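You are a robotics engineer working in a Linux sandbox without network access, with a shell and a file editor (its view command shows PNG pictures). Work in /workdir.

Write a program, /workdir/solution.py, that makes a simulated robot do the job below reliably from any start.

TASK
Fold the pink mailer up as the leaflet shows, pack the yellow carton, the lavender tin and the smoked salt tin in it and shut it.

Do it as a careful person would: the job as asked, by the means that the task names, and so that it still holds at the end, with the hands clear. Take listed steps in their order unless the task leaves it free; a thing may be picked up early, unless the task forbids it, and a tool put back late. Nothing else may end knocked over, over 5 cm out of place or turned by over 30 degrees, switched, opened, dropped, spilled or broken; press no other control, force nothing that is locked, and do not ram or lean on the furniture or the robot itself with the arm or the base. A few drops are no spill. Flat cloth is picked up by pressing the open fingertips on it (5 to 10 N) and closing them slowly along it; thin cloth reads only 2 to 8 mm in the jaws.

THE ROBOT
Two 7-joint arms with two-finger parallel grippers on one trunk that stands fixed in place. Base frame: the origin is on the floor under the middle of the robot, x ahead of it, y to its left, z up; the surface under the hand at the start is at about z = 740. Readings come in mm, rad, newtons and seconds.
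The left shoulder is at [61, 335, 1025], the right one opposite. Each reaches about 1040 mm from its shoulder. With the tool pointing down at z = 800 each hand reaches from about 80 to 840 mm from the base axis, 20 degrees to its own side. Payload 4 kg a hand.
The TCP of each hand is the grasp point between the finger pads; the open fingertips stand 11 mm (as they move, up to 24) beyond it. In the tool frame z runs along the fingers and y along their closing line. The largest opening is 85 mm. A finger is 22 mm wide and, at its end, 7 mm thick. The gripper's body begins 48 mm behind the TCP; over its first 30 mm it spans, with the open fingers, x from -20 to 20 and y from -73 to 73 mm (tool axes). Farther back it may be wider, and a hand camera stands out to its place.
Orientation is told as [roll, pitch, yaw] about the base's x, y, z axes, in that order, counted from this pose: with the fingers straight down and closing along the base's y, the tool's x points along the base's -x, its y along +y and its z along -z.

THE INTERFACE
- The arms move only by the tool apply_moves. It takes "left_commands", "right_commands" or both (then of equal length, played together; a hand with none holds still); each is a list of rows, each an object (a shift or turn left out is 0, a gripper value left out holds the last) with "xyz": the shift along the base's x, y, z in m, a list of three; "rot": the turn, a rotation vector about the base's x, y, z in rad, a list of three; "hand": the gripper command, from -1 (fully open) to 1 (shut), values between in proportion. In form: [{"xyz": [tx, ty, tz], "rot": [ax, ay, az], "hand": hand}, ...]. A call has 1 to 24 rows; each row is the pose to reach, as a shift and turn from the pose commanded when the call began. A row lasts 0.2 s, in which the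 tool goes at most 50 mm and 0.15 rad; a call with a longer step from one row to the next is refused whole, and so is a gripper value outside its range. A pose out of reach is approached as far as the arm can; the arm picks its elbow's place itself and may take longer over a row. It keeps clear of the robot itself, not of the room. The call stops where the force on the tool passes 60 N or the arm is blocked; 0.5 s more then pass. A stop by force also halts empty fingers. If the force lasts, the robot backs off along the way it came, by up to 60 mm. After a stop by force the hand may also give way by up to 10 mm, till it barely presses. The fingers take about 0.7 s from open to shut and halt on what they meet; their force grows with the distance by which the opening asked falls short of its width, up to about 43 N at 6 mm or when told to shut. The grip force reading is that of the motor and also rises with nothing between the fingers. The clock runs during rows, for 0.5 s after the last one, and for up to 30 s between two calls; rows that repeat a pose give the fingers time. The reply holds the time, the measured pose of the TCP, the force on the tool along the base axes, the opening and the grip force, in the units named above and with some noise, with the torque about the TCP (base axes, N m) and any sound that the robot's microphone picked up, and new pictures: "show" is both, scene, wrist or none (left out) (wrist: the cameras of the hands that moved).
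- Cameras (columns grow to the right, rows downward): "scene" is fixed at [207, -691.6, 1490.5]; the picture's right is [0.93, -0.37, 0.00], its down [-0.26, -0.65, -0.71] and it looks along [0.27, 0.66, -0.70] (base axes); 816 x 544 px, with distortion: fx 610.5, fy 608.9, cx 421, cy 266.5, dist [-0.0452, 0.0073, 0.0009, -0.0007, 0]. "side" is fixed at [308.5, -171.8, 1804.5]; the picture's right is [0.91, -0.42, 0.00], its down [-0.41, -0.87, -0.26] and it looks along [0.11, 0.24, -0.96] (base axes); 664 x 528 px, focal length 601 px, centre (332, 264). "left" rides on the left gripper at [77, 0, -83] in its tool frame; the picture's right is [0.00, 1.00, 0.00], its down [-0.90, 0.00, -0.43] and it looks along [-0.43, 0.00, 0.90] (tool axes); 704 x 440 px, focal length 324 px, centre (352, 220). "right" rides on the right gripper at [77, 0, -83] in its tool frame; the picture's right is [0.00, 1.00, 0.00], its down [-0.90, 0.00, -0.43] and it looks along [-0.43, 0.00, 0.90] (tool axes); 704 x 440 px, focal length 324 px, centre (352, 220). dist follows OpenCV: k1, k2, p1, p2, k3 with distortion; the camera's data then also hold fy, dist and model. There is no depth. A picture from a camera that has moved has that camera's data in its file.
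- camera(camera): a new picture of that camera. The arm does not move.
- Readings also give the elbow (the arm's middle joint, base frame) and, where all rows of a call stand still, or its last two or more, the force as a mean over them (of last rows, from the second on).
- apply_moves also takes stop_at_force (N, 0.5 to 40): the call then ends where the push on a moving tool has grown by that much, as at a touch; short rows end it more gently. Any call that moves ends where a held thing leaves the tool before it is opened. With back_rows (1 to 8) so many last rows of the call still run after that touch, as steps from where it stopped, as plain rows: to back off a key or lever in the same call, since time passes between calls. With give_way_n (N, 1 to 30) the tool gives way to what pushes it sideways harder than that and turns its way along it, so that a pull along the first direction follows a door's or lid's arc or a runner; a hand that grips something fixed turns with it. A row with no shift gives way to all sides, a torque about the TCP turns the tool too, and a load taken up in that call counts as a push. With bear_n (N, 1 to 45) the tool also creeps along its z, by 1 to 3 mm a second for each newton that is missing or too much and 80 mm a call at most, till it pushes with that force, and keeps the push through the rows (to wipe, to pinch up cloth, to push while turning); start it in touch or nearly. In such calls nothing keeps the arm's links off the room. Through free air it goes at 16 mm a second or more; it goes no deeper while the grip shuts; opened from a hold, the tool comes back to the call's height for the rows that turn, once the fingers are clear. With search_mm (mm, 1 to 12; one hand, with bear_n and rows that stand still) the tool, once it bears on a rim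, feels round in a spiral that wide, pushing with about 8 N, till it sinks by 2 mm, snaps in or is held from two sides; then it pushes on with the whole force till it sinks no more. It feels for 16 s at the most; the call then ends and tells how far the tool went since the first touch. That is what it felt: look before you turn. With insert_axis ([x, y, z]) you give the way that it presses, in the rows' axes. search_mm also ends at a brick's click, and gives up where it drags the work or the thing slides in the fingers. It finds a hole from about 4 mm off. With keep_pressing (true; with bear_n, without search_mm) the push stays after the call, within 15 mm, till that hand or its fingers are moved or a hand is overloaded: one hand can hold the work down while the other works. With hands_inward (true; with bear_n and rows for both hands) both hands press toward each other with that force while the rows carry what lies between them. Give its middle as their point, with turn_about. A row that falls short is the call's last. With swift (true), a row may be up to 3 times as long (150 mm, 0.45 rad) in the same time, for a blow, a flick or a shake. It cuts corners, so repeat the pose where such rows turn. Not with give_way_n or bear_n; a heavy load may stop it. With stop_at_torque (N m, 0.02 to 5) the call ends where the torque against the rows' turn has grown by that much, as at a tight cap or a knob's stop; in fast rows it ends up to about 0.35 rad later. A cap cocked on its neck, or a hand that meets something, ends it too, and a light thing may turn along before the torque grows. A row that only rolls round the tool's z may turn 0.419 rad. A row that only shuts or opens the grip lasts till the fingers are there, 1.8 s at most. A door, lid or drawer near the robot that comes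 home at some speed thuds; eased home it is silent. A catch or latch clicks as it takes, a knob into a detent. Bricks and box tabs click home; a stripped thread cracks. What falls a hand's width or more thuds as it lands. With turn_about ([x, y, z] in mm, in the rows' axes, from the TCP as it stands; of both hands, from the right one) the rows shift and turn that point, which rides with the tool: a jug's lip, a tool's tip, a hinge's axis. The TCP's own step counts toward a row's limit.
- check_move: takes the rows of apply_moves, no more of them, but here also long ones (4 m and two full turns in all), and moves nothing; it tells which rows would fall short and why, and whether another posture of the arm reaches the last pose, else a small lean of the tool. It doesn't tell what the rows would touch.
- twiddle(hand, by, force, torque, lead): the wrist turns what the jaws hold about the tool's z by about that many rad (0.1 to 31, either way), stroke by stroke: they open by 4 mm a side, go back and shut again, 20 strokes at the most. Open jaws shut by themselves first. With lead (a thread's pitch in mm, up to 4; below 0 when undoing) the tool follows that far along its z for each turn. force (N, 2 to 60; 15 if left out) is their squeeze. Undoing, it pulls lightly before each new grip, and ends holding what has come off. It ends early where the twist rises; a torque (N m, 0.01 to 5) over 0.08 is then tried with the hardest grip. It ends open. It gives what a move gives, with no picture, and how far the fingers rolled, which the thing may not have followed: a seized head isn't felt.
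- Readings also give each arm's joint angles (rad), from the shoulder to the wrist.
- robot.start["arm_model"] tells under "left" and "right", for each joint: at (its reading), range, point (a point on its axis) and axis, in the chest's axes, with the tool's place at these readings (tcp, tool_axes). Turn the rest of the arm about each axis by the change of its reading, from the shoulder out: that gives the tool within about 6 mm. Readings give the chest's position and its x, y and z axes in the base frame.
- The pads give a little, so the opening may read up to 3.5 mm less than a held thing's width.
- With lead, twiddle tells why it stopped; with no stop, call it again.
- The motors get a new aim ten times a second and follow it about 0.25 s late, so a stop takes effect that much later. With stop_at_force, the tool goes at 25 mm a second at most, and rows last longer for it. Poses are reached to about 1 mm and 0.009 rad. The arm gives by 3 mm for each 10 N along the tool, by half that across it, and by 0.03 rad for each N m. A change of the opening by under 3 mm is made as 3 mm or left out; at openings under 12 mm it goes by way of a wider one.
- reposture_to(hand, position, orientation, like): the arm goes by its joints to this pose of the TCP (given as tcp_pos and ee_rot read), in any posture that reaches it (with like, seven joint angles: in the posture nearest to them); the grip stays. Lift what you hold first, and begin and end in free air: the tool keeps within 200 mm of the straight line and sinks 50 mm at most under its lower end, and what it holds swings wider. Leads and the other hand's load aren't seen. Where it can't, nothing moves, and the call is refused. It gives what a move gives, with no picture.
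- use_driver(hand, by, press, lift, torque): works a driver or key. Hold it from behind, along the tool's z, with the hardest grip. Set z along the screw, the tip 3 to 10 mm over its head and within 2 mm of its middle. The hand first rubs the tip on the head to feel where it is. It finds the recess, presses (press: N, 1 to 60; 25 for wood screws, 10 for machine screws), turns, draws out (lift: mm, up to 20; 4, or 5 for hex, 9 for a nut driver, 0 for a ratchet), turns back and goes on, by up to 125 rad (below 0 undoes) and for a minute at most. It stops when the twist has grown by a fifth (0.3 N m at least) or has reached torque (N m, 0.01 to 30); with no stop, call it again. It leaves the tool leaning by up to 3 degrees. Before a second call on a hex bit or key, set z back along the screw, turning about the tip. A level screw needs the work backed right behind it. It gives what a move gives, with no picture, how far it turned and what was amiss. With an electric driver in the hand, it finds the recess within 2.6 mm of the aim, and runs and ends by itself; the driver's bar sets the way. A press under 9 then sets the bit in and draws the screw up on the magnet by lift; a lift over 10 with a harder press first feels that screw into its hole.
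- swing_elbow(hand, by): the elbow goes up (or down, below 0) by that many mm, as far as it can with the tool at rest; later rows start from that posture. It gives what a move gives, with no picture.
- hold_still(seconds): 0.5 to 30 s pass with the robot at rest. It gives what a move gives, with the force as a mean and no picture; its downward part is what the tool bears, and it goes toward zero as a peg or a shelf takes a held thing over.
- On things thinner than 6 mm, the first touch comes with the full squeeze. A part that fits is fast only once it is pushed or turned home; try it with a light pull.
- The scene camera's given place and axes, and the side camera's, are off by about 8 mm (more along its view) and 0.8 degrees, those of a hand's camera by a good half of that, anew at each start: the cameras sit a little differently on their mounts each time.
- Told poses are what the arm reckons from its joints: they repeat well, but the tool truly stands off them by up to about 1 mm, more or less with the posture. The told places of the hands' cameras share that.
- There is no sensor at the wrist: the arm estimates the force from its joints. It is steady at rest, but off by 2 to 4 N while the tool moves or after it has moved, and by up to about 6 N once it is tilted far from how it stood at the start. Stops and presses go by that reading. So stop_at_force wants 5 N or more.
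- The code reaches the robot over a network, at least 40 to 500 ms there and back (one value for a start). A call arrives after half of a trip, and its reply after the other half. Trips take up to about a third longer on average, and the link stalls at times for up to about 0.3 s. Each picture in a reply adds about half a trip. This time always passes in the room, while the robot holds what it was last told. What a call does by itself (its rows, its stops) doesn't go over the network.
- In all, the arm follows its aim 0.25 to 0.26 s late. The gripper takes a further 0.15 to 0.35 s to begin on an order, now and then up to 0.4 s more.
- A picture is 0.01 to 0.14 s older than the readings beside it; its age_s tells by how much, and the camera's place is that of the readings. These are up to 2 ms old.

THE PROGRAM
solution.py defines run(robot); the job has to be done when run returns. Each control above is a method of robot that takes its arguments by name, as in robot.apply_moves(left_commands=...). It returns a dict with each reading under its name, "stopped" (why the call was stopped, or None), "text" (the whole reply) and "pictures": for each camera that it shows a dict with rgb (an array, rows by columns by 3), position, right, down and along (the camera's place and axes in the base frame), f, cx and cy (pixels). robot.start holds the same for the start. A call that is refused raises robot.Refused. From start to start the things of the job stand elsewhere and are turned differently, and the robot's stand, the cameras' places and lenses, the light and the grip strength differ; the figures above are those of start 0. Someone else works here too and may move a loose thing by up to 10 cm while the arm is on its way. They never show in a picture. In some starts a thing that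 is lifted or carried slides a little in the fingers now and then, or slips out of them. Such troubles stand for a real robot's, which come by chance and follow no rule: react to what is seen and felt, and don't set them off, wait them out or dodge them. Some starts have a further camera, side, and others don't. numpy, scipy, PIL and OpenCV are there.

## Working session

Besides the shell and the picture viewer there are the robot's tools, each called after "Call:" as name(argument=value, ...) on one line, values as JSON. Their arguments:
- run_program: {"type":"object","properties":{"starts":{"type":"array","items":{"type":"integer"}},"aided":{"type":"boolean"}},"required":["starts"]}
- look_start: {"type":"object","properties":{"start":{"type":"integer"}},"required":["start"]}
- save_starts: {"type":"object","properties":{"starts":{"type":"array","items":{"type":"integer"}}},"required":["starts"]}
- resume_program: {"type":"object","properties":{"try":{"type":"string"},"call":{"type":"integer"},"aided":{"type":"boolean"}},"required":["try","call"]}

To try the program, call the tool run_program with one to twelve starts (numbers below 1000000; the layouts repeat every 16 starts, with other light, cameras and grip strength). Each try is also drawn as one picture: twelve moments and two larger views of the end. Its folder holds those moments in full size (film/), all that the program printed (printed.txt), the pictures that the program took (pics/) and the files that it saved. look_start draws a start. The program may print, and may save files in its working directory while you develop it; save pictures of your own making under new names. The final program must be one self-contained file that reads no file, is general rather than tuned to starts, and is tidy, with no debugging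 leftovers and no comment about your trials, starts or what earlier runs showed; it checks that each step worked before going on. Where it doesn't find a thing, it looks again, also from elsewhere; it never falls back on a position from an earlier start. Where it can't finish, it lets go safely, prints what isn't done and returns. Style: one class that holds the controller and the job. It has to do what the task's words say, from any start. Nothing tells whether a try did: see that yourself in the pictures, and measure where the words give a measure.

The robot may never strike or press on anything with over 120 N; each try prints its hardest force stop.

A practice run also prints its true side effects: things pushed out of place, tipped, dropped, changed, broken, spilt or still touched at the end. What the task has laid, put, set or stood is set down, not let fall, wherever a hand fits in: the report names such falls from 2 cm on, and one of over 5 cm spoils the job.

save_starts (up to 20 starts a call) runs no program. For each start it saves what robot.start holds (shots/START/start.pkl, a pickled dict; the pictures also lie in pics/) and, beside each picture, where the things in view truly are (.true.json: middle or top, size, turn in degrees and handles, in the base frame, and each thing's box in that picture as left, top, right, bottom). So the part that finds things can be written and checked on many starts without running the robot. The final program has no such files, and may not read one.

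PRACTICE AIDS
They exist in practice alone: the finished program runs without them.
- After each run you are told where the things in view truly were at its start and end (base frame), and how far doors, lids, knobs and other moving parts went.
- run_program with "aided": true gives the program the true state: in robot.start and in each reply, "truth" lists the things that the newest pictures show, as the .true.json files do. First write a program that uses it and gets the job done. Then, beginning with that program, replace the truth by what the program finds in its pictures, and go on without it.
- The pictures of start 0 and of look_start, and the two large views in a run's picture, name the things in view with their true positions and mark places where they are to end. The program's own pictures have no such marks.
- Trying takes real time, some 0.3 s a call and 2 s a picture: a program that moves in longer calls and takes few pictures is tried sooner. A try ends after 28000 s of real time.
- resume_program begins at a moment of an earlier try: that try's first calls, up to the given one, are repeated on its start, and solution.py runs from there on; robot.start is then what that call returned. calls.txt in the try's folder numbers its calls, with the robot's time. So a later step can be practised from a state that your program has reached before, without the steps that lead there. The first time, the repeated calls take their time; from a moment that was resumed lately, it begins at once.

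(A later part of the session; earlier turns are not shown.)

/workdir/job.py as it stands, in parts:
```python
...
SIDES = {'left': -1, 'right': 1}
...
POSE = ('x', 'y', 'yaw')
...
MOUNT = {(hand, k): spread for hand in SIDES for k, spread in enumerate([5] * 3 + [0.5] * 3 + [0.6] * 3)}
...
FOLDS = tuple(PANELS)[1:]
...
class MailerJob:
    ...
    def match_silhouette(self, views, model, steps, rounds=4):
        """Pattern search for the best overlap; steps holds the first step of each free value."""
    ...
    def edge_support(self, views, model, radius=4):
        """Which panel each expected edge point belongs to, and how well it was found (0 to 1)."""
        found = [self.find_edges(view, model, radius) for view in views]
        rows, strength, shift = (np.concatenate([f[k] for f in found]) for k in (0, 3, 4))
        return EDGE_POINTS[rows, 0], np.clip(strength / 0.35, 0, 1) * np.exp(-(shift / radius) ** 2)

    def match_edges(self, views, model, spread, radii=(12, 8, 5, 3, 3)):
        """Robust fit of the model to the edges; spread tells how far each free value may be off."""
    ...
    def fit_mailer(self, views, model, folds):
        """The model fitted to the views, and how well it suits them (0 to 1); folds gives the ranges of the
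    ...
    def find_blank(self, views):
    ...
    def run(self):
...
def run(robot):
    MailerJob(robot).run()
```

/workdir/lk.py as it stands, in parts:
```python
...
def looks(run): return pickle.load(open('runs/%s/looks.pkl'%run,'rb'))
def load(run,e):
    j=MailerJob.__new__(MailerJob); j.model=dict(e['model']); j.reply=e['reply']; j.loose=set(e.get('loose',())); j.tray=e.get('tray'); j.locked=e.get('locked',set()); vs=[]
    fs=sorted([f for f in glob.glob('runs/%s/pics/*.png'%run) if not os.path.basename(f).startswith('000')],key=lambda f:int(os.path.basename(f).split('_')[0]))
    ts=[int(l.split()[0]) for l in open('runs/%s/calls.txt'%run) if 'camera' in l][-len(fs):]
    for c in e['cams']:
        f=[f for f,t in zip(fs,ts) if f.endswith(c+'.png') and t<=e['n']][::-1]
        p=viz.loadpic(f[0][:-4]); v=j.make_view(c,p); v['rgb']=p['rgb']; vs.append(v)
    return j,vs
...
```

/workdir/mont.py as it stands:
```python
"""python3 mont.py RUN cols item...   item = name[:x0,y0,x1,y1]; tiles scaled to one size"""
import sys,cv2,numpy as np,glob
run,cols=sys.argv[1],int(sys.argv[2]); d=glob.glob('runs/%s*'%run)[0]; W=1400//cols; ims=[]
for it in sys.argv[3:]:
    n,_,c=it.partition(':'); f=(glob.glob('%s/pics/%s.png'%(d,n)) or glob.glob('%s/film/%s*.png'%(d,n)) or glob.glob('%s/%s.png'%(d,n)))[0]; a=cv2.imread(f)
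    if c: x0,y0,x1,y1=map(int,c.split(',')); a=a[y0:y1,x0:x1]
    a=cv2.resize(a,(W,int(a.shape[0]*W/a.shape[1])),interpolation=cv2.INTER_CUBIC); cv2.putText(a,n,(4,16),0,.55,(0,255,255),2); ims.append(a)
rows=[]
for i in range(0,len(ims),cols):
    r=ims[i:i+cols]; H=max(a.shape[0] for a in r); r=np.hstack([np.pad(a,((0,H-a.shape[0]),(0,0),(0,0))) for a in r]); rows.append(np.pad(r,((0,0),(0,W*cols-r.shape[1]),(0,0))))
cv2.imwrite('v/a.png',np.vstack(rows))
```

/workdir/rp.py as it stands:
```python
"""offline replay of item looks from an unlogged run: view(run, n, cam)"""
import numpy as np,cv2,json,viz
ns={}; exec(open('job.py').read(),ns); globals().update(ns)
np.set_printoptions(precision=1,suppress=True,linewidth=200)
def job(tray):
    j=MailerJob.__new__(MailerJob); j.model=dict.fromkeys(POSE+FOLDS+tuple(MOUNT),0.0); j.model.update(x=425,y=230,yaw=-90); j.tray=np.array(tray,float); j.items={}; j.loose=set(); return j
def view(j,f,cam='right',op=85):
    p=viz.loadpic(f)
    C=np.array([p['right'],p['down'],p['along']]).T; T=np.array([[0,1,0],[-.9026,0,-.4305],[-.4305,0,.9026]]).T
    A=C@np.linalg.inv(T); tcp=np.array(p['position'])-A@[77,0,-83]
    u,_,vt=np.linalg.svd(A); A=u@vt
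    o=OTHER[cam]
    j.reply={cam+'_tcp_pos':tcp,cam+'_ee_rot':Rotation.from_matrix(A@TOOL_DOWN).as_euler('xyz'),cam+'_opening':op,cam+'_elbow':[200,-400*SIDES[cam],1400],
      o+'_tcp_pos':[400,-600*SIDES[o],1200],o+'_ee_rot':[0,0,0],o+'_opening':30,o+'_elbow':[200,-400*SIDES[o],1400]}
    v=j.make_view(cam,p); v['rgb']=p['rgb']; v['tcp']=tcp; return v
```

View /workdir/v/a.png

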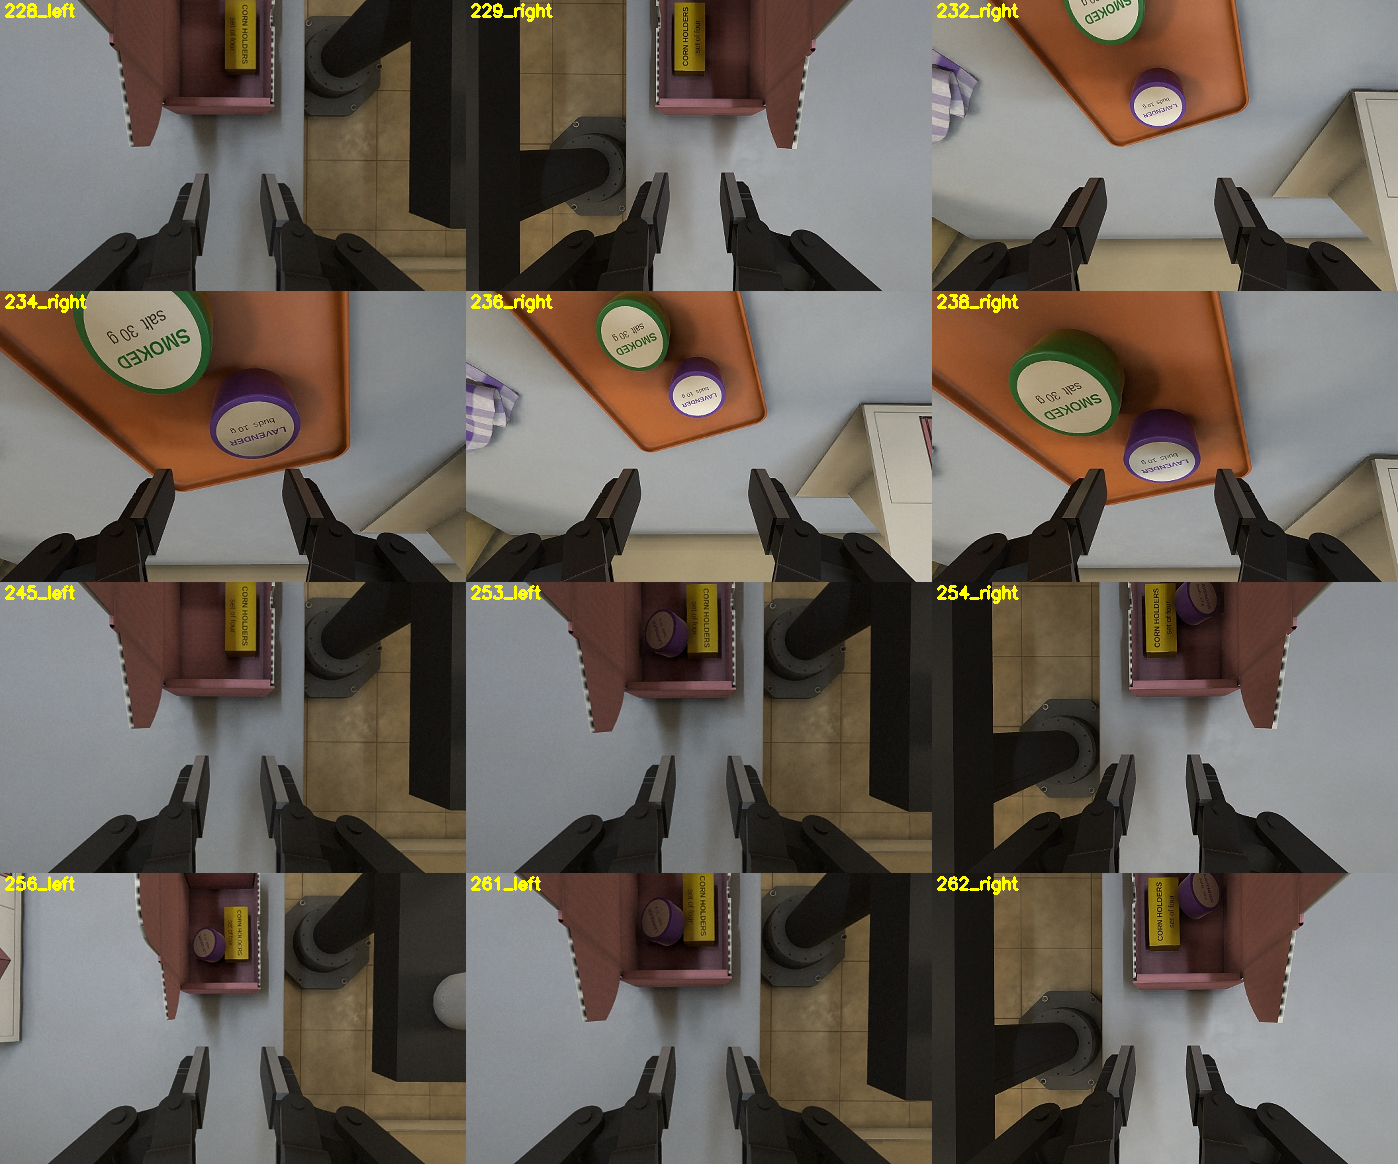

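```bash
cd /workdir; cat > t15.py <<'E'
from rp import *
import glob,sys
d='runs/094_start231/pics/'
print([f.split('/')[-1] for f in sorted(glob.glob(d+'*.png'))][:60])
j=job((697,-230,-68))
j.model.update(x=497,y=164,yaw=-91)
fs=sorted(glob.glob(d+'*.png'))
fs=[f for f in fs if ('left' in f or 'right' in f) and not f.split('/')[-1].startswith('000')][:6]
vs=[view(j,f,'left' if 'left' in f else 'right',30) for f in fs]
m=j.match_silhouette(vs,j.model,dict(x=6,y=6,yaw=2))[0]
m=j.match_edges(vs,m,{'x': 30, 'y': 30, 'yaw': 10, **MOUNT}, (20, 16, 12, 9, 6, 4, 3, 3))
print([round(m[k],1) for k in POSE],[j.edge_support([v],m)[1].mean().round(2) for v in vs])
m.update(x=452,y=230,yaw=-89.5); m.update({k:90. for k in FOLDS if 'wing' not in k and k not in('lid','tuck')})
j.model=m
import pickle; pickle.dump(m,open('t15.pkl','wb'))
for pair in (('228_left','229_right'),('245_left',),('253_left','254_right'),('261_left','262_right'),('269_left','270_right')):
    vs=[view(j,d+n+'.png',n[4:],30) for n in pair]
    for loose in ((),('lid',),('lid','back','front')):
        j.loose=set(loose); f,s=j.fit_mailer(vs,m,{})
        f2,s2=j.fit_mailer(vs,m,{k:(m[k]-14,m[k]+28) for k in loose})
        print(pair,loose,'%.2f'%s,[round(f[k],1) for k in POSE+loose],'%.2f'%s2,[round(f2[k],1) for k in POSE+loose])
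E
python3 t15.py; sed -n 1,40p viz.py
```

```text
['000_left.png', '000_right.png', '000_scene.png', '000_side.png', '005_left.png', '006_right.png', '009_left.png', '010_right.png', '012_left.png', '013_right.png', '017_right.png', '028_left.png', '029_right.png', '034_left.png', '053_left.png', '054_right.png', '059_left.png', '077_left.png', '078_right.png', '081_left.png', '099_left.png', '100_right.png', '103_right.png', '113_left.png', '114_right.png', '118_right.png', '131_left.png', '132_right.png', '136_left.png', '149_left.png', '150_right.png', '154_right.png', '160_right.png', '180_left.png', '181_right.png', '184_left.png', '190_left.png', '209_left.png', '210_right.png', '212_right.png', '214_right.png', '220_left.png', '228_left.png', '229_right.png', '230_right.png', '232_right.png', '234_right.png', '236_right.png', '238_right.png', '245_left.png', '253_left.png', '254_right.png', '256_left.png', '257_right.png', '258_scene.png', '259_side.png', '261_left.png', '262_right.png', '264_left.png', '265_right.png']
import json,glob,pickle,numpy as np,cv2
def project(p,P):
    d=np.asarray(P,float)-np.asarray(p['position'])
    z=d@np.asarray(p['along']); x=d@np.asarray(p['right'])/z; y=d@np.asarray(p['down'])/z
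    if 'dist' in p:
        k1,k2,p1,p2,k3=p['dist']; r2=x*x+y*y; s=1+k1*r2+k2*r2*r2+k3*r2**3
        x,y=x*s+2*p1*x*y+p2*(r2+2*x*x), y*s+p1*(r2+2*y*y)+2*p2*x*y
    u=p['cx']+p['f']*x; v=p['cy']+p.get('fy',p['f'])*y
    u=np.where(z>1,u,-1e4)
    return np.stack([u,v],-1)
def topview(p,x0=100,x1=1100,y0=-600,y1=800,res=2.5,z=741):
    xs=np.arange(x1,x0,-res); ys=np.arange(y1,y0,-res)
    X,Y=np.meshgrid(xs,ys,indexing='ij')
    uv=project(p,np.stack([X,Y,np.full_like(X,z)],-1)).astype(np.float32)
    return cv2.remap(p['rgb'],uv[...,0],uv[...,1],cv2.INTER_LINEAR)
def truth(i):
    T={}
    for f in glob.glob(f'/workdir/shots/{i}/pics/*.true.json'):
        for t in json.load(open(f))['things']: T[t['name']]=t
    return T
def start(i): return pickle.load(open(f'/workdir/shots/{i}/start.pkl','rb'))
def loadpic(path):
    p=json.load(open(path+'.json')); p['rgb']=cv2.imread(path+'.png')[...,::-1].copy(); return p
def mview(p,Mo,yaw,x0=-230,x1=230,y0=-130,y1=290,res=0.3,z=743):
    xs=np.arange(x0,x1,res); ys=np.arange(y1,y0,-res)
    X,Y=np.meshgrid(xs,ys); a=np.radians(yaw)
    P=np.stack([Mo[0]+np.cos(a)*X-np.sin(a)*Y,Mo[1]+np.sin(a)*X+np.cos(a)*Y,np.full_like(X,z)],-1)
    uv=project(p,P).astype(np.float32)
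    im=cv2.remap(p['rgb'],uv[...,0],uv[...,1],cv2.INTER_CUBIC)
    return im
def grid(im,x0,y1,res,step=20):
    im=im.copy(); H,W=im.shape[:2]
    for x in range(-400,400,step):
        u=int(round((x-x0)/res))
        if 0<=u<W:
            cv2.putText(im,str(x),(u+2,12),0,.4,(255,255,0))
            for y in range(-400,400,step):
                v=int(round((y1-y)/res))
                if 0<=v<H: cv2.drawMarker(im,(u,v),(0,0,255),cv2.MARKER_CROSS,5)
    for y in range(-400,400,step):Traceback (most recent call last):
  File "/workdir/t15.py", line 9, in <module>
    vs=[view(j,f,'left' if 'left' in f else 'right',30) for f in fs]
        ~~~~^^^^^^^^^^^^^^^^^^^^^^^^^^^^^^^^^^^^^^^^^^^
  File "/workdir/rp.py", line 8, in view
    p=viz.loadpic(f)
  File "/workdir/viz.py", line 23, in loadpic
    p=json.load(open(path+'.json')); p['rgb']=cv2.imread(path+'.png')[...,::-1].copy(); return p
                ~~~~^^^^^^^^^^^^^^
FileNotFoundError: [Errno 2] No such file or directory: 'runs/094_start231/pics/005_left.png.json'
```

```bash
cd /workdir; sed -i "s/view(j,f,/view(j,f[:-4],/; s/d+n+'.png'/d+n/" t15.py; python3 t15.py | tail -17
```

```text
['000_left.png', '000_right.png', '000_scene.png', '000_side.png', '005_left.png', '006_right.png', '009_left.png', '010_right.png', '012_left.png', '013_right.png', '017_right.png', '028_left.png', '029_right.png', '034_left.png', '053_left.png', '054_right.png', '059_left.png', '077_left.png', '078_right.png', '081_left.png', '099_left.png', '100_right.png', '103_right.png', '113_left.png', '114_right.png', '118_right.png', '131_left.png', '132_right.png', '136_left.png', '149_left.png', '150_right.png', '154_right.png', '160_right.png', '180_left.png', '181_right.png', '184_left.png', '190_left.png', '209_left.png', '210_right.png',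 '212_right.png', '214_right.png', '220_left.png', '228_left.png', '229_right.png', '230_right.png', '232_right.png', '234_right.png', '236_right.png', '238_right.png', '245_left.png', '253_left.png', '254_right.png', '256_left.png', '257_right.png', '258_scene.png', '259_side.png', '261_left.png', '262_right.png', '264_left.png', '265_right.png']
[np.float64(496.3), np.float64(163.2), np.float64(-91.1)] [np.float64(0.82), np.float64(0.85), np.float64(0.85), np.float64(0.88), np.float64(0.85), np.float64(0.87)]
('228_left', '229_right') () 0.45 [np.float64(446.7), np.float64(229.8), np.float64(-89.7)] 0.45 [np.float64(446.7), np.float64(229.8), np.float64(-89.7)]
('228_left', '229_right') ('lid',) 0.94 [np.float64(454.4), np.float64(229.1), np.float64(-89.7), np.float64(4.8)] 0.94 [np.float64(454.4), np.float64(229.1), np.float64(-89.7), np.float64(4.8)]
('228_left', '229_right') ('lid', 'back', 'front') 0.92 [np.float64(453.3), np.float64(229.3), np.float64(-89.7), np.float64(6.4), np.float64(88.7), np.float64(90.6)] 0.91 [np.float64(453.1), np.float64(229.3), np.float64(-89.7), np.float64(6.6), np.float64(88.4), np.float64(90.8)]
('245_left',) () 0.47 [np.float64(444.9), np.float64(229.6), np.float64(-90.7)] 0.47 [np.float64(444.9), np.float64(229.6), np.float64(-90.7)]
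('245_left',) ('lid',) 0.93 [np.float64(453.2), np.float64(229.9), np.float64(-90.4), np.float64(4.8)] 0.93 [np.float64(453.3), np.float64(229.9), np.float64(-90.4), np.float64(4.9)]
('245_left',) ('lid', 'back', 'front') 0.92 [np.float64(453.0), np.float64(230.0), np.float64(-90.2), np.float64(5.9), np.float64(89.1), np.float64(90.4)] 0.90 [np.float64(452.9), np.float64(230.0), np.float64(-89.9), np.float64(7.2), np.float64(88.2), np.float64(90.9)]
('253_left', '254_right') () 0.44 [np.float64(443.5), np.float64(229.6), np.float64(-88.9)] 0.44 [np.float64(443.5), np.float64(229.6), np.float64(-88.9)]
('253_left', '254_right') ('lid',) 0.93 [np.float64(451.2), np.float64(229.2), np.float64(-89.0), np.float64(4.7)] 0.93 [np.float64(451.2), np.float64(229.2), np.float64(-89.0), np.float64(4.8)]
('253_left', '254_right') ('lid', 'back', 'front') 0.92 [np.float64(450.0), np.float64(229.2), np.float64(-89.0), np.float64(6.3), np.float64(88.6), np.float64(90.7)] 0.91 [np.float64(449.9), np.float64(229.3), np.float64(-89.0), np.float64(6.6), np.float64(88.4), np.float64(90.9)]
('261_left', '262_right') () 0.44 [np.float64(443.5), np.float64(229.6), np.float64(-88.9)] 0.44 [np.float64(443.5), np.float64(229.6), np.float64(-88.9)]
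('261_left', '262_right') ('lid',) 0.94 [np.float64(451.1), np.float64(229.2), np.float64(-89.0), np.float64(4.8)] 0.94 [np.float64(451.1), np.float64(229.2), np.float64(-89.0), np.float64(4.8)]
('261_left', '262_right') ('lid', 'back', 'front') 0.94 [np.float64(450.1), np.float64(229.2), np.float64(-89.0), np.float64(6.7), np.float64(88.4), np.float64(90.7)] 0.93 [np.float64(449.9), np.float64(229.2), np.float64(-89.0), np.float64(6.9), np.float64(88.3), np.float64(90.8)]
('269_left', '270_right') () 0.44 [np.float64(443.5), np.float64(229.5), np.float64(-88.8)] 0.44 [np.float64(443.5), np.float64(229.5), np.float64(-88.8)]
('269_left', '270_right') ('lid',) 0.93 [np.float64(451.2), np.float64(229.1), np.float64(-88.9), np.float64(4.7)] 0.93 [np.float64(451.2), np.float64(229.1), np.float64(-88.9), np.float64(4.7)]
('269_left', '270_right') ('lid', 'back', 'front') 0.94 [np.float64(450.1), np.float64(229.2), np.float64(-88.9), np.float64(6.3), np.float64(88.6), np.float64(90.7)] 0.93 [np.float64(450.0), np.float64(229.2), np.float64(-88.9), np.float64(6.6), np.float64(88.4), np.float64(90.8)]
```

```bash
cd /workdir; nproc; cat > t16.py <<'E'
from rp import *
import glob,sys,re
from multiprocessing import Pool
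cv2.setNumThreads(1)
def one(run):
    d=run+'/pics/'; j=job((697,-230,-68))
    fs=[f[:-4] for f in sorted(glob.glob(d+'*.png')) if ('left' in f or 'right' in f) and not f.split('/')[-1].startswith('000')]
    V=lambda f: view(j,f,f.split('_')[-1],30)
    vs=[V(f) for f in fs[:6]]; j.find_blank(vs)
    m=j.match_silhouette(vs,j.model,dict(x=6,y=6,yaw=2))[0]
    m=j.match_edges(vs,m,{'x': 30, 'y': 30, 'yaw': 10, **MOUNT}, (20, 16, 12, 9, 6, 4, 3, 3))
    m.update(yaw=-90); m.update({k:90. for k in FOLDS if 'wing' not in k and k not in('lid','tuck')})
    pairs=[(a,b) for a,b in zip(fs[6:],fs[7:]) if a.endswith('left') and b.endswith('right') and int(b.split('/')[-1][:3])-int(a.split('/')[-1][:3])==1]
    out=[run[-12:]]
    for a,b in pairs[7:12]:
        j.model=m; vs=[V(a),V(b)]; c=(vs[0]['tcp']+vs[1]['tcp'])/2; m0={**m,'x':c[0]+15,'y':c[1]}
        j.loose={'lid'}; f,s=j.fit_mailer(vs,m0,{})
        j.loose=set(); g,t=j.fit_mailer(vs,m0,{})
        out.append('%.2f/%.2f L%.1f dx%.1f |'%(s,t,f['lid'],f['x']-g['x']))
    return ' '.join(out)
if __name__=='__main__':
    runs=sorted(sum((glob.glob('runs/%s_start*'%k) for k in sys.argv[1:]),[]))
    with Pool(4) as p:
        for l in p.imap(one,runs): print(l,flush=True)
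E
ls runs | cut -c1-3 | uniq -c | tail -12; time OMP_NUM_THREADS=1 OPENBLAS_NUM_THREADS=1 python3 t16.py 094 092
```

```text
2
      1 083
      2 084
     12 085
      4 086
      4 087
     12 088
     12 089
      1 090
      1 091
      1 092
     12 093
     12 094
092_start191
094_start228 0.93/0.93 L-0.4 dx-0.5 | 0.94/0.94 L-0.3 dx-0.5 | 0.94/0.93 L-0.4 dx-0.6 | 0.92/0.93 L-0.4 dx-0.5 | 0.93/0.93 L-0.5 dx-0.6 |
094_start229 0.93/0.91 L-0.7 dx-1.1 | 0.93/0.92 L-0.5 dx-0.7 | 0.94/0.92 L-0.5 dx-0.7 | 0.93/0.92 L-0.6 dx-0.8 | 0.93/0.92 L-0.5 dx-0.6 |
094_start230 0.92/0.92 L-0.5 dx-0.3 | 0.91/0.91 L-0.5 dx-0.3 | 0.91/0.90 L-0.5 dx-0.2 | 0.92/0.92 L-0.5 dx-0.3 | 0.92/0.92 L-0.4 dx-0.2 |
094_start231 0.77/0.40 L3.2 dx5.1 | 0.93/0.45 L4.7 dx7.5 | 0.94/0.45 L4.8 dx7.7 | 0.93/0.44 L4.7 dx7.6 | 0.93/0.68 L5.0 dx0.4 |
094_start232 0.92/0.92 L-0.6 dx-0.5 | 0.92/0.92 L-0.6 dx-0.4 | 0.92/0.91 L-0.6 dx-0.5 | 0.92/0.92 L-0.5 dx-0.3 | 0.92/0.92 L-0.5 dx-0.5 |
094_start233 0.95/0.93 L-0.5 dx-0.7 | 0.95/0.94 L-0.4 dx-0.5 | 0.95/0.94 L-0.4 dx-0.5 | 0.95/0.94 L-0.4 dx-0.5 | 0.95/0.94 L-0.4 dx-0.5 |
094_start234 0.94/0.93 L-0.5 dx-0.5 | 0.93/0.92 L-0.5 dx-0.5 | 0.93/0.93 L-0.5 dx-0.4 | 0.93/0.92 L-0.6 dx-0.5 | 0.94/0.93 L-0.5 dx-0.5 |
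094_start235 0.94/0.90 L-0.9 dx-1.3 | 0.94/0.90 L-0.8 dx-1.0 | 0.94/0.90 L-0.8 dx-0.9 | 0.95/0.92 L-0.6 dx-1.0 | 0.94/0.91 L-0.6 dx-0.7 |
094_start236 0.93/0.91 L-0.7 dx-1.0 | 0.93/0.92 L-0.6 dx-0.5 | 0.93/0.92 L-0.5 dx-0.6 | 0.93/0.92 L-0.5 dx-0.6 | 0.81/0.69 L-2.1 dx-0.1 |
094_start237 0.94/0.93 L-0.6 dx-0.6 | 0.94/0.93 L-0.5 dx-0.4 | 0.94/0.93 L-0.5 dx-0.5 | 0.93/0.93 L-0.5 dx-0.4 | 0.94/0.93 L-0.5 dx-0.5 |
094_start238 0.92/0.91 L-0.8 dx-0.9 | 0.91/0.90 L-0.8 dx-0.5 | 0.91/0.89 L-0.8 dx-0.5 | 0.92/0.90 L-0.6 dx-0.5 | 0.80/0.70 L-2.0 dx-0.2 |
094_start239 0.95/0.93 L-0.5 dx-0.7 | 0.95/0.93 L-0.5 dx-0.5 | 0.95/0.93 L-0.5 dx-0.6 | 0.95/0.93 L-0.4 dx-0.3 | 0.95/0.94 L-0.5 dx-0.5 |
real	0m11.812s
user	0m21.839s
sys	0m0.613s
```

```bash
cd /workdir; cat > t17.py <<'E'
from rp import *
import pickle
d='runs/094_start231/pics/'; j=job((697,-230,-68)); m=pickle.load(open('t15.pkl','rb'))
m.update(dict.fromkeys(FOLDS,0.0)); m.update(front=55,back=38); j.model=m
E4=['%s %s ear'%(a,b) for a in SIDES for b in('front','back')]
steps=[(('053_left','054_right'),{'front':(30,100),'back':(0,70)}),(('077_left','078_right'),{'back':(70,120),E4[1]:(-63,0),E4[3]:(-63,0)}),(('099_left','100_right'),{'front':(70,120),E4[0]:(-63,0),E4[2]:(-63,0)}),
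(('113_left','114_right'),{E4[2]:(0,114),E4[3]:(0,114)}),(('131_left','132_right'),{E4[0]:(0,114),E4[1]:(0,114)}),(('149_left','150_right'),{}),(('180_left','181_right'),{})]
for pair,folds in steps:
    vs=[view(j,d+n,n[4:],30) for n in pair]; c=(vs[0]['tcp']+vs[1]['tcp'])/2
    j.loose|=set(folds)|{'lid'}
    if pair[0]=='180_left': m.update({'right'+p:90. for p in (' outer',' top',' inner')})
    m,s=j.fit_mailer(vs,{**m,'x':c[0]+15,'y':c[1]},{**folds,'lid':(-14,28)}); j.model=m
    print(pair,'%.2f'%s,{k:round(float(m[k]),1) for k in POSE+('front','back','lid')})
E
python3 t17.py; python3 mont.py 094_start231 3 053_left 054_right 077_left 078_right 099_left 100_right 113_left 114_right 131_left 149_left 180_left 209_left
```

```text
('053_left', '054_right') 0.57 {'x': 430.5, 'y': 229.3, 'yaw': -93.5, 'front': 31.0, 'back': 55.8, 'lid': 17.5}
('077_left', '078_right') 0.67 {'x': 468.7, 'y': 230.8, 'yaw': -88.2, 'front': 25.5, 'back': 67.3, 'lid': -4.4}
('099_left', '100_right') 0.59 {'x': 424.2, 'y': 229.9, 'yaw': -88.8, 'front': 80.8, 'back': 74.1, 'lid': 28.5}
('113_left', '114_right') 0.40 {'x': 442.6, 'y': 231.3, 'yaw': -85.8, 'front': 85.0, 'back': 75.0, 'lid': 25.2}
('131_left', '132_right') 0.70 {'x': 462.4, 'y': 232.5, 'yaw': -85.9, 'front': 85.2, 'back': 86.6, 'lid': 6.7}
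('149_left', '150_right') 0.75 {'x': 462.4, 'y': 232.4, 'yaw': -85.9, 'front': 85.6, 'back': 89.1, 'lid': 6.3}
('180_left', '181_right') 0.64 {'x': 452.5, 'y': 230.2, 'yaw': -89.6, 'front': 90.2, 'back': 87.9, 'lid': 6.3}
```

View /workdir/v/a.png

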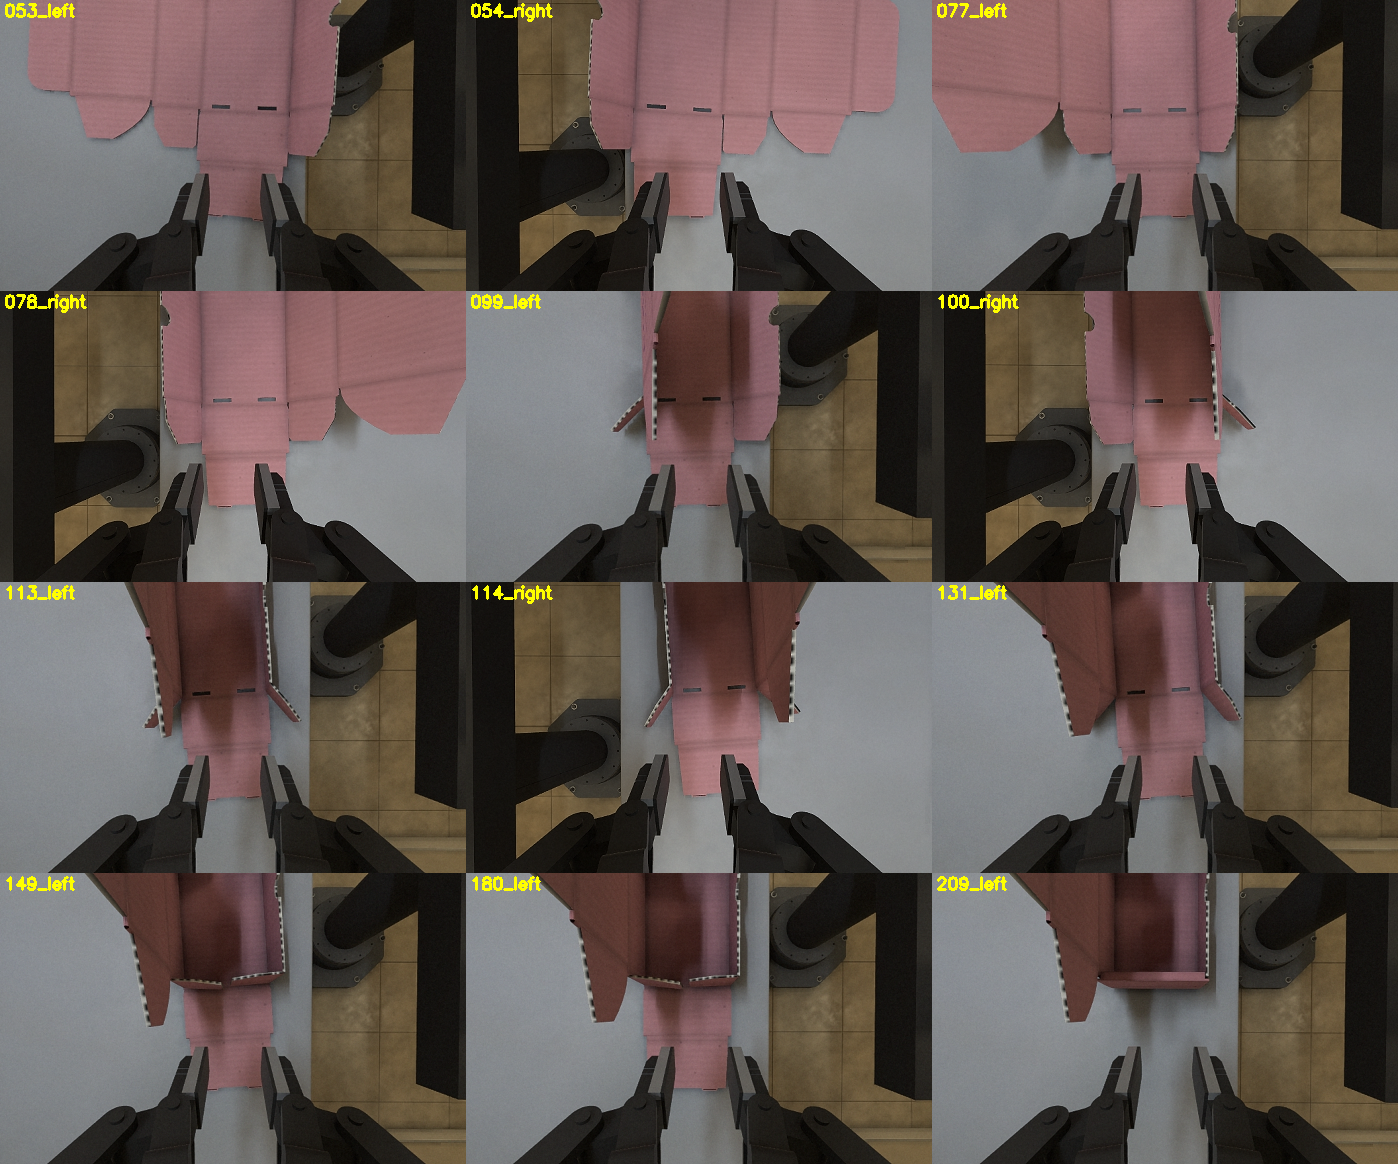

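```bash
cd /workdir; ls runs/094_start231/film; sed -n 24,72p runs/094_start231/calls.txt | awk '{printf "%s %s %s; ",$1,$2,substr($4,1,3)}'; python3 mont.py 094_start231 3 028_left 029_right 034_left 053_left 059_left 077_left 081_left $(ls runs/094_start231/film | sed -n 2,4p | sed 's/.png//')
```

```text
00_0s.png
01_29s.png
02_52s.png
03_71s.png
04_95s.png
05_125s.png
06_161s.png
07_212s.png
08_269s.png
09_319s.png
10_395s.png
11_430s.png
24 42.8 app; 25 44.6 app; 26 47.0 app; 27 47.0 cam; 28 50.7 app; 29 52.5 app; 30 55.5 app; 31 57.2 app; 32 58.7 app; 33 60.7 app; 34 64.5 app; 35 68.7 app; 36 70.7 app; 37 74.2 app; 38 75.8 app; 39 76.8 app; 40 78.2 app; 41 78.3 cam; 42 78.4 cam; 43 81.1 app; 44 82.9 app; 45 84.9 app; 46 85.0 cam; 47 88.4 app; 48 90.2 app; 49 93.4 app; 50 94.9 app; 51 96.9 app; 52 100.7 app; 53 104.8 app; 54 106.8 app; 55 110.4 app; 56 112.0 app; 57 113.1 app; 58 114.5 app; 59 114.6 cam; 60 114.7 cam; 61 116.8 app; 62 118.8 app; 63 118.9 cam; 64 125.1 app; 65 126.5 app; 66 127.3 app; 67 128.3 app; 68 129.2 app; 69 130.2 app; 70 131.2 app; 71 132.2 app; 72 142.8 hol; 
```

View /workdir/v/a.png

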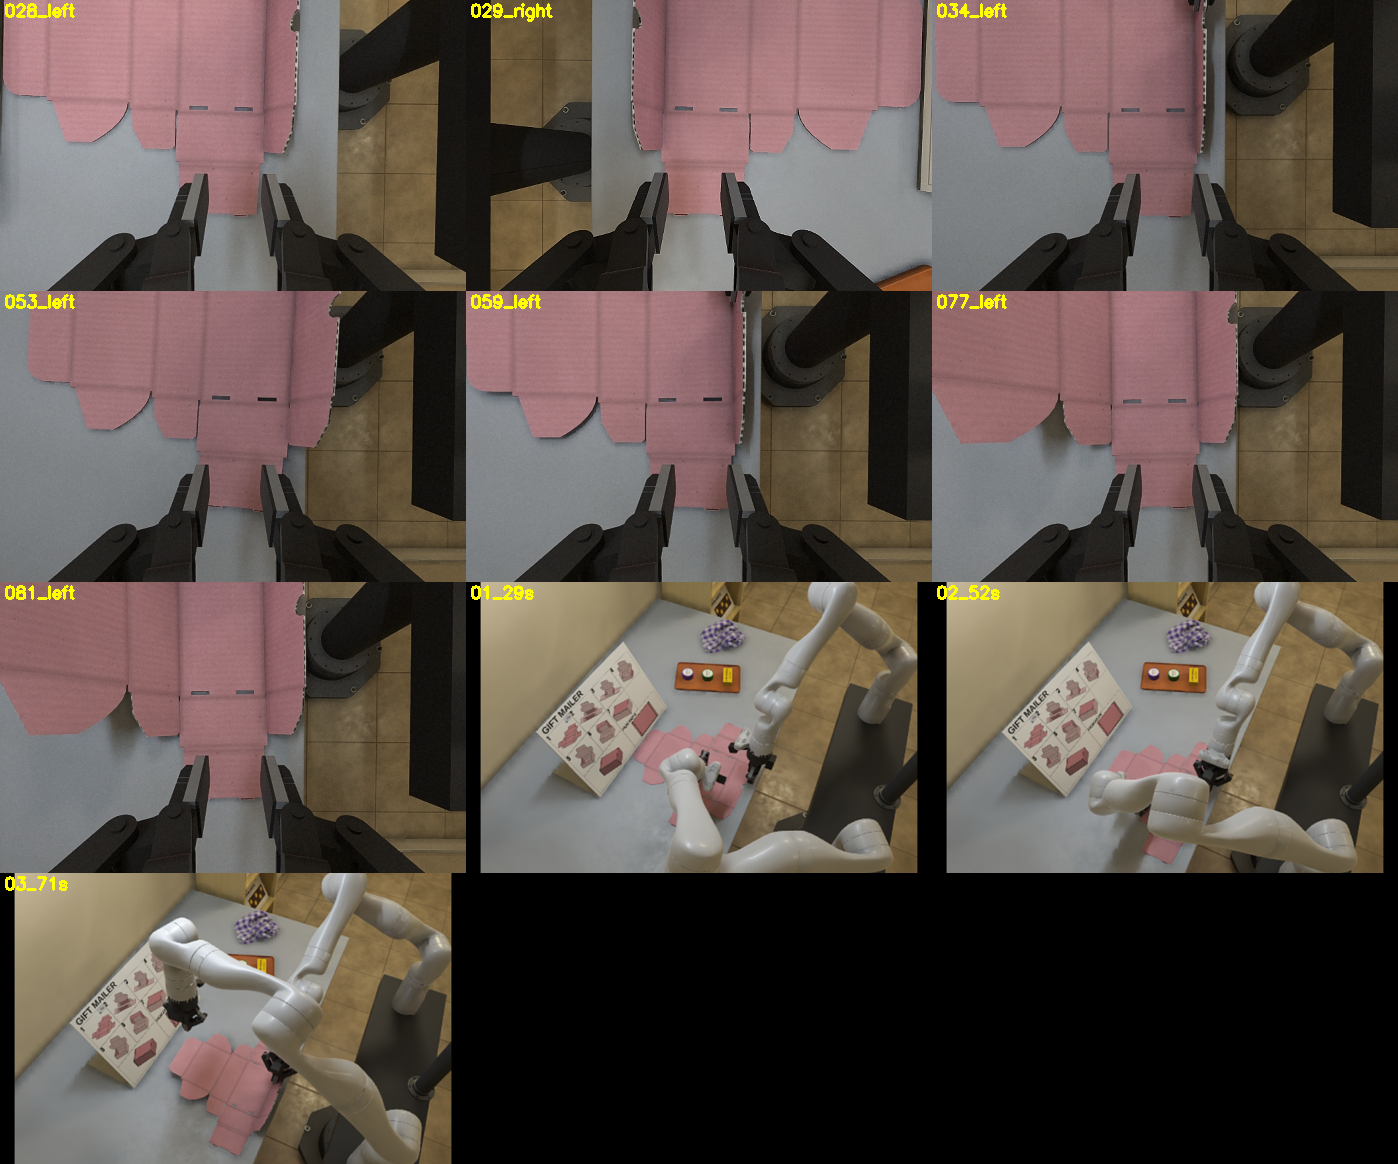

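```bash
cd /workdir; cat lk.py | head -50; cat ev.py | head -50; ls runs/*/looks.pkl | tail -40 | tr '\n' ' '
```

```text
"""offline replay of logged looks: L=looks(run); j,views=load(run,entry)"""
import numpy as np,cv2,glob,pickle,viz,os,time
ns={}; exec(open('job.py').read(),ns); globals().update(ns)
np.set_printoptions(precision=1,suppress=True,linewidth=200)
def looks(run): return pickle.load(open('runs/%s/looks.pkl'%run,'rb'))
def load(run,e):
    j=MailerJob.__new__(MailerJob); j.model=dict(e['model']); j.reply=e['reply']; j.loose=set(e.get('loose',())); j.tray=e.get('tray'); j.locked=e.get('locked',set()); vs=[]
    fs=sorted([f for f in glob.glob('runs/%s/pics/*.png'%run) if not os.path.basename(f).startswith('000')],key=lambda f:int(os.path.basename(f).split('_')[0]))
    ts=[int(l.split()[0]) for l in open('runs/%s/calls.txt'%run) if 'camera' in l][-len(fs):]
    for c in e['cams']:
        f=[f for f,t in zip(fs,ts) if f.endswith(c+'.png') and t<=e['n']][::-1]
        p=viz.loadpic(f[0][:-4]); v=j.make_view(c,p); v['rgb']=p['rgb']; vs.append(v)
    return j,vs
def draw(j,v,model,r=3):
    im=v['rgb'][...,::-1].copy(); im[v['hidden']]=im[v['hidden']]//2+np.uint8([60,0,0]); im=cv2.resize(im,None,fx=2,fy=2,interpolation=cv2.INTER_CUBIC)
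    rows,px,n,st,sh=j.find_edges(v,model,r)
    for p,q,a,b in zip(px,n,st,sh):
        m=(p-b*q+.25)*2; cv2.circle(im,(int(round(m[0])),int(round(m[1]))),2,(0,255,0) if a>.25 and abs(b)<1.5 else (0,255,255) if a>.25 else (255,0,0),-1)
    return im
def save(ims,cols=2,name='v/a.png',W=1408):
    w=W//cols; h=int(w*ims[0].shape[0]/ims[0].shape[1]); ims=[cv2.resize(i,(w,h),interpolation=cv2.INTER_AREA) for i in ims]
    ims+=[ims[0]*0]*(-len(ims)%cols); cv2.imwrite(name,np.vstack([np.hstack(ims[i:i+cols]) for i in range(0,len(ims),cols)]))
from lk import *
import sys
rng=np.random.default_rng(0); noise=float(sys.argv[1]); bad=0; N=0; errs=[]
for run in sys.argv[2:]:
    for e in looks(run):
        if 'fit' not in e or not e['true']: continue
        j,vs=load(run,e); f=dict(e['folds']); m=dict(e['model'])
        if any('ear' in k and f[k][1]>50 for k in f): f.update(front=(70,105),back=(70,105))
        m['x']+=rng.normal()*noise; m['y']+=rng.normal()*noise; m['yaw']+=rng.normal()*noise/3; j.loose|=set(f)
        fit,sup=j.fit_mailer(vs,m,f); t=e['true']; N+=1; errs.append([fit[k]-t[k] for k in POSE])
        d={k:(round(fit[k]),round(t[k])) for k in t if (k in POSE or k in f) and abs(fit[k]-t[k])>(2.5 if k in POSE else 5)}
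        if d or sup<.7: print(run,e['n'],''.join(c[0] for c in e['cams']),'%.2f'%sup,d)
print(N,np.mean(errs,0),np.std(errs,0))
runs/059_start101/looks.pkl runs/059_start102/looks.pkl runs/059_start104/looks.pkl runs/059_start105/looks.pkl runs/059_start107/looks.pkl runs/059_start110/looks.pkl runs/059_start66/looks.pkl runs/061_start113/looks.pkl runs/061_start115/looks.pkl runs/061_start119/looks.pkl runs/061_start121/looks.pkl runs/076_start131/looks.pkl runs/081_start121/looks.pkl runs/081_start159/looks.pkl runs/081_start700015/looks.pkl runs/083_start700015/looks.pkl runs/084_start159/looks.pkl runs/084_start700015/looks.pkl runs/086_start180/looks.pkl runs/086_start183/looks.pkl runs/086_start186/looks.pkl runs/086_start191/looks.pkl runs/087_start180/looks.pkl runs/087_start183/looks.pkl runs/087_start186/looks.pkl runs/087_start191/looks.pkl runs/090_start183/looks.pkl runs/091_start180/looks.pkl runs/093_start216/looks.pkl runs/093_start217/looks.pkl runs/093_start218/looks.pkl runs/093_start219/looks.pkl runs/093_start220/looks.pkl runs/093_start221/looks.pkl runs/093_start222/looks.pkl runs/093_start223/looks.pkl runs/093_start224/looks.pkl runs/093_start225/looks.pkl runs/093_start226/looks.pkl runs/093_start227/looks.pkl 
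```

```bash
cd /workdir; cat > t18.py <<'E'
from lk import *
import sys
from multiprocessing import Pool
cv2.setNumThreads(1)
def one(run):
    out=[]
    for e in looks(run):
        if 'fit' not in e or not e['true'] or 'lid' in e['loose'] or 'back' not in e['loose'] and e['loose']: continue
        if e['model']['back']<20: continue
        j,vs=load(run,e); t=e['true']; r=[]
        stage=0 if e['model']['back']<60 else 1 if e['loose'] else 2
        for extra in (set(),{'lid'}):
            j.loose=set(e['loose'])|extra
            fit,sup=j.fit_mailer(vs,dict(e['model']),e['folds'])
            r.append([sup]+[fit[k]-t.get(k,fit[k]) for k in POSE+('back','lid')])
        out.append((stage,len(vs),r,run,e['n']))
    return out
if __name__=='__main__':
    runs=[os.path.basename(r) for k in sys.argv[1:] for r in sorted(glob.glob('runs/%s*'%k))]
    with Pool(2) as p: R=sum(p.map(one,runs),[])
    np.set_printoptions(precision=2)
    for st in range(3):
        for n in (1,2):
            A=np.array([r[2] for r in R if r[0]==st and r[1]==n])
            if len(A):
                for k in (0,1): print(st,n,len(A),'lid' if k else '   ','mean',A[:,k].mean(0),'sd',A[:,k].std(0),'max',abs(A[:,k,1:]).max(0),'minsup %.2f'%A[:,k,0].min())
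E
time OMP_NUM_THREADS=1 OPENBLAS_NUM_THREADS=1 python3 t18.py 093 087
```

```text
0 1 16     mean [ 0.9  -0.62  0.03 -0.17 -0.26 -0.04] sd [0.02 0.6  0.52 0.25 1.42 0.25] max [1.69 1.55 0.6  5.64 0.5 ] minsup 0.81
0 1 16 lid mean [ 0.9  -0.63  0.03 -0.18 -0.33  0.22] sd [0.02 0.59 0.52 0.25 1.4  0.42] max [1.69 1.55 0.61 5.64 1.04] minsup 0.81
0 2 16     mean [ 0.9  -0.36 -0.14  0.05 -0.9  -0.04] sd [0.02 0.58 0.6  0.28 1.29 0.25] max [1.6  1.1  0.65 5.6  0.5 ] minsup 0.86
0 2 16 lid mean [ 0.9  -0.44 -0.15  0.06 -1.65  2.47] sd [0.02 0.56 0.6  0.28 1.45 1.79] max [1.61 1.1  0.65 5.96 4.82] minsup 0.86
1 1 114     mean [ 0.93 -0.18 -0.08 -0.    0.39 -0.93] sd [0.03 0.7  0.63 0.34 0.28 0.25] max [2.18 1.52 1.04 0.97 1.4 ] minsup 0.86
1 1 114 lid mean [ 0.94 -0.25 -0.12 -0.04 -0.14  0.06] sd [0.03 0.83 0.61 0.35 0.52 0.86] max [4.79 2.14 1.04 1.9  3.12] minsup 0.86
1 2 98     mean [ 0.91  0.05 -0.11 -0.01  0.54 -0.98] sd [0.03 0.62 0.59 0.32 0.2  0.26] max [1.92 1.64 0.8  1.05 1.4 ] minsup 0.84
1 2 98 lid mean [ 0.91 -0.2  -0.12 -0.01 -0.29  0.29] sd [0.03 0.68 0.56 0.32 0.5  0.74] max [1.96 1.53 0.8  2.67 3.97] minsup 0.83
2 1 72     mean [ 0.93 -0.34  0.1  -0.48  0.55 -0.63] sd [0.02 0.73 0.53 0.33 0.18 0.25] max [1.97 1.36 1.43 0.8  1.4 ] minsup 0.78
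2 1 72 lid mean [ 0.94 -0.46  0.06 -0.46  0.55 -0.81] sd [0.01 0.64 0.55 0.33 0.18 0.32] max [2.02 1.4  1.14 0.8  1.44] minsup 0.91
2 2 96     mean [ 0.93  0.36 -0.19 -0.04  0.55 -0.62] sd [0.03 0.66 0.53 0.32 0.18 0.23] max [2.27 1.26 1.09 0.8  1.4 ] minsup 0.72
2 2 96 lid mean [ 0.94  0.05 -0.19 -0.06  0.55 -0.92] sd [0.01 0.56 0.54 0.31 0.18 0.33] max [1.73 1.25 0.76 0.8  1.92] minsup 0.90
real	2m37.693s
user	5m5.949s
sys	0m1.169s
```

```bash
cd /workdir; cat > t17.py <<'E'
from rp import *
import pickle
d='runs/094_start231/pics/'
E4=['%s %s ear'%(a,b) for a in SIDES for b in('front','back')]
W=dict(front=(70,105),back=(70,105))
steps=[(('053_left','054_right'),dict(back=38,front=52),{'front':(30,100),'back':(0,70)}),(('077_left','078_right'),dict(back=38,front=52),{'front':(30,100),'back':(0,70)}),
(('099_left','100_right'),dict(back=95),{'back':(0,130),E4[1]:(-63,0),E4[3]:(-63,0)}),(('113_left','114_right'),dict(front=92),{'front':(0,124),E4[0]:(-63,0),E4[2]:(-63,0)}),
(('131_left','132_right'),{E4[2]:86,E4[3]:86},{E4[2]:(0,114),E4[3]:(0,114),**W}),(('149_left','150_right'),{E4[0]:86,E4[1]:86},{E4[0]:(0,114),E4[1]:(0,114),**W}),
(('180_left','181_right'),{**{'right'+p:90. for p in (' outer',' top',' inner',' front ear',' back ear')},'front':90},{'right outer':(20,97)}),
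(('209_left','210_right'),{'left'+p:90. for p in (' outer',' top',' inner',' front ear',' back ear')},{'left outer':(20,97)})]
for extra in (set(),{'lid'}):
  j=job((697,-230,-68)); m=pickle.load(open('t15.pkl','rb')); m.update(dict.fromkeys(FOLDS,0.0)); j.model=m
  for pair,guess,folds in steps:
    vs=[view(j,d+n,n[4:],30) for n in pair]; c=(vs[0]['tcp']+vs[1]['tcp'])/2
    j.loose|=set(folds)|extra
    m,s=j.fit_mailer(vs,{**m,'x':c[0]+15,'y':c[1],**guess},folds); j.model=m
    print(pair,'%.2f'%s,{k:round(float(m[k]),1) for k in POSE+('front','back','lid')})
E
python3 t17.py
```

```text
('053_left', '054_right') 0.81 {'x': 423.3, 'y': 229.2, 'yaw': -92.9, 'front': 51.7, 'back': -0.3, 'lid': 0.0}
('077_left', '078_right') 0.91 {'x': 454.6, 'y': 230.3, 'yaw': -88.4, 'front': 56.4, 'back': 40.5, 'lid': 0.0}
('099_left', '100_right') 0.77 {'x': 457.2, 'y': 230.9, 'yaw': -88.1, 'front': 31.7, 'back': 106.4, 'lid': 0.0}
('113_left', '114_right') 0.65 {'x': 462.8, 'y': 232.6, 'yaw': -86.0, 'front': 94.9, 'back': 104.9, 'lid': 0.0}
('131_left', '132_right') 0.88 {'x': 462.5, 'y': 232.8, 'yaw': -86.0, 'front': 85.1, 'back': 90.7, 'lid': 0.0}
('149_left', '150_right') 0.87 {'x': 462.6, 'y': 232.9, 'yaw': -85.9, 'front': 85.3, 'back': 93.0, 'lid': 0.0}
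('180_left', '181_right') 0.86 {'x': 452.8, 'y': 230.4, 'yaw': -89.5, 'front': 89.9, 'back': 91.9, 'lid': 0.0}
('209_left', '210_right') 0.84 {'x': 453.6, 'y': 229.4, 'yaw': -89.7, 'front': 90.3, 'back': 92.7, 'lid': 0.0}
('053_left', '054_right') 0.81 {'x': 423.4, 'y': 229.2, 'yaw': -92.9, 'front': 51.5, 'back': -0.8, 'lid': 0.7}
('077_left', '078_right') 0.91 {'x': 454.6, 'y': 230.3, 'yaw': -88.4, 'front': 56.4, 'back': 40.5, 'lid': 1.9}
('099_left', '100_right') 0.92 {'x': 454.2, 'y': 230.7, 'yaw': -88.2, 'front': 41.0, 'back': 101.7, 'lid': 6.0}
('113_left', '114_right') 0.60 {'x': 462.8, 'y': 232.6, 'yaw': -86.0, 'front': 94.9, 'back': 101.6, 'lid': 4.4}
('131_left', '132_right') 0.95 {'x': 462.5, 'y': 232.7, 'yaw': -86.0, 'front': 85.1, 'back': 86.8, 'lid': 6.5}
('149_left', '150_right') 0.94 {'x': 462.6, 'y': 232.7, 'yaw': -85.9, 'front': 85.4, 'back': 89.2, 'lid': 6.2}
('180_left', '181_right') 0.92 {'x': 452.6, 'y': 230.2, 'yaw': -89.6, 'front': 90.0, 'back': 88.1, 'lid': 6.1}
('209_left', '210_right') 0.94 {'x': 453.6, 'y': 229.4, 'yaw': -89.8, 'front': 90.3, 'back': 88.8, 'lid': 6.3}
```

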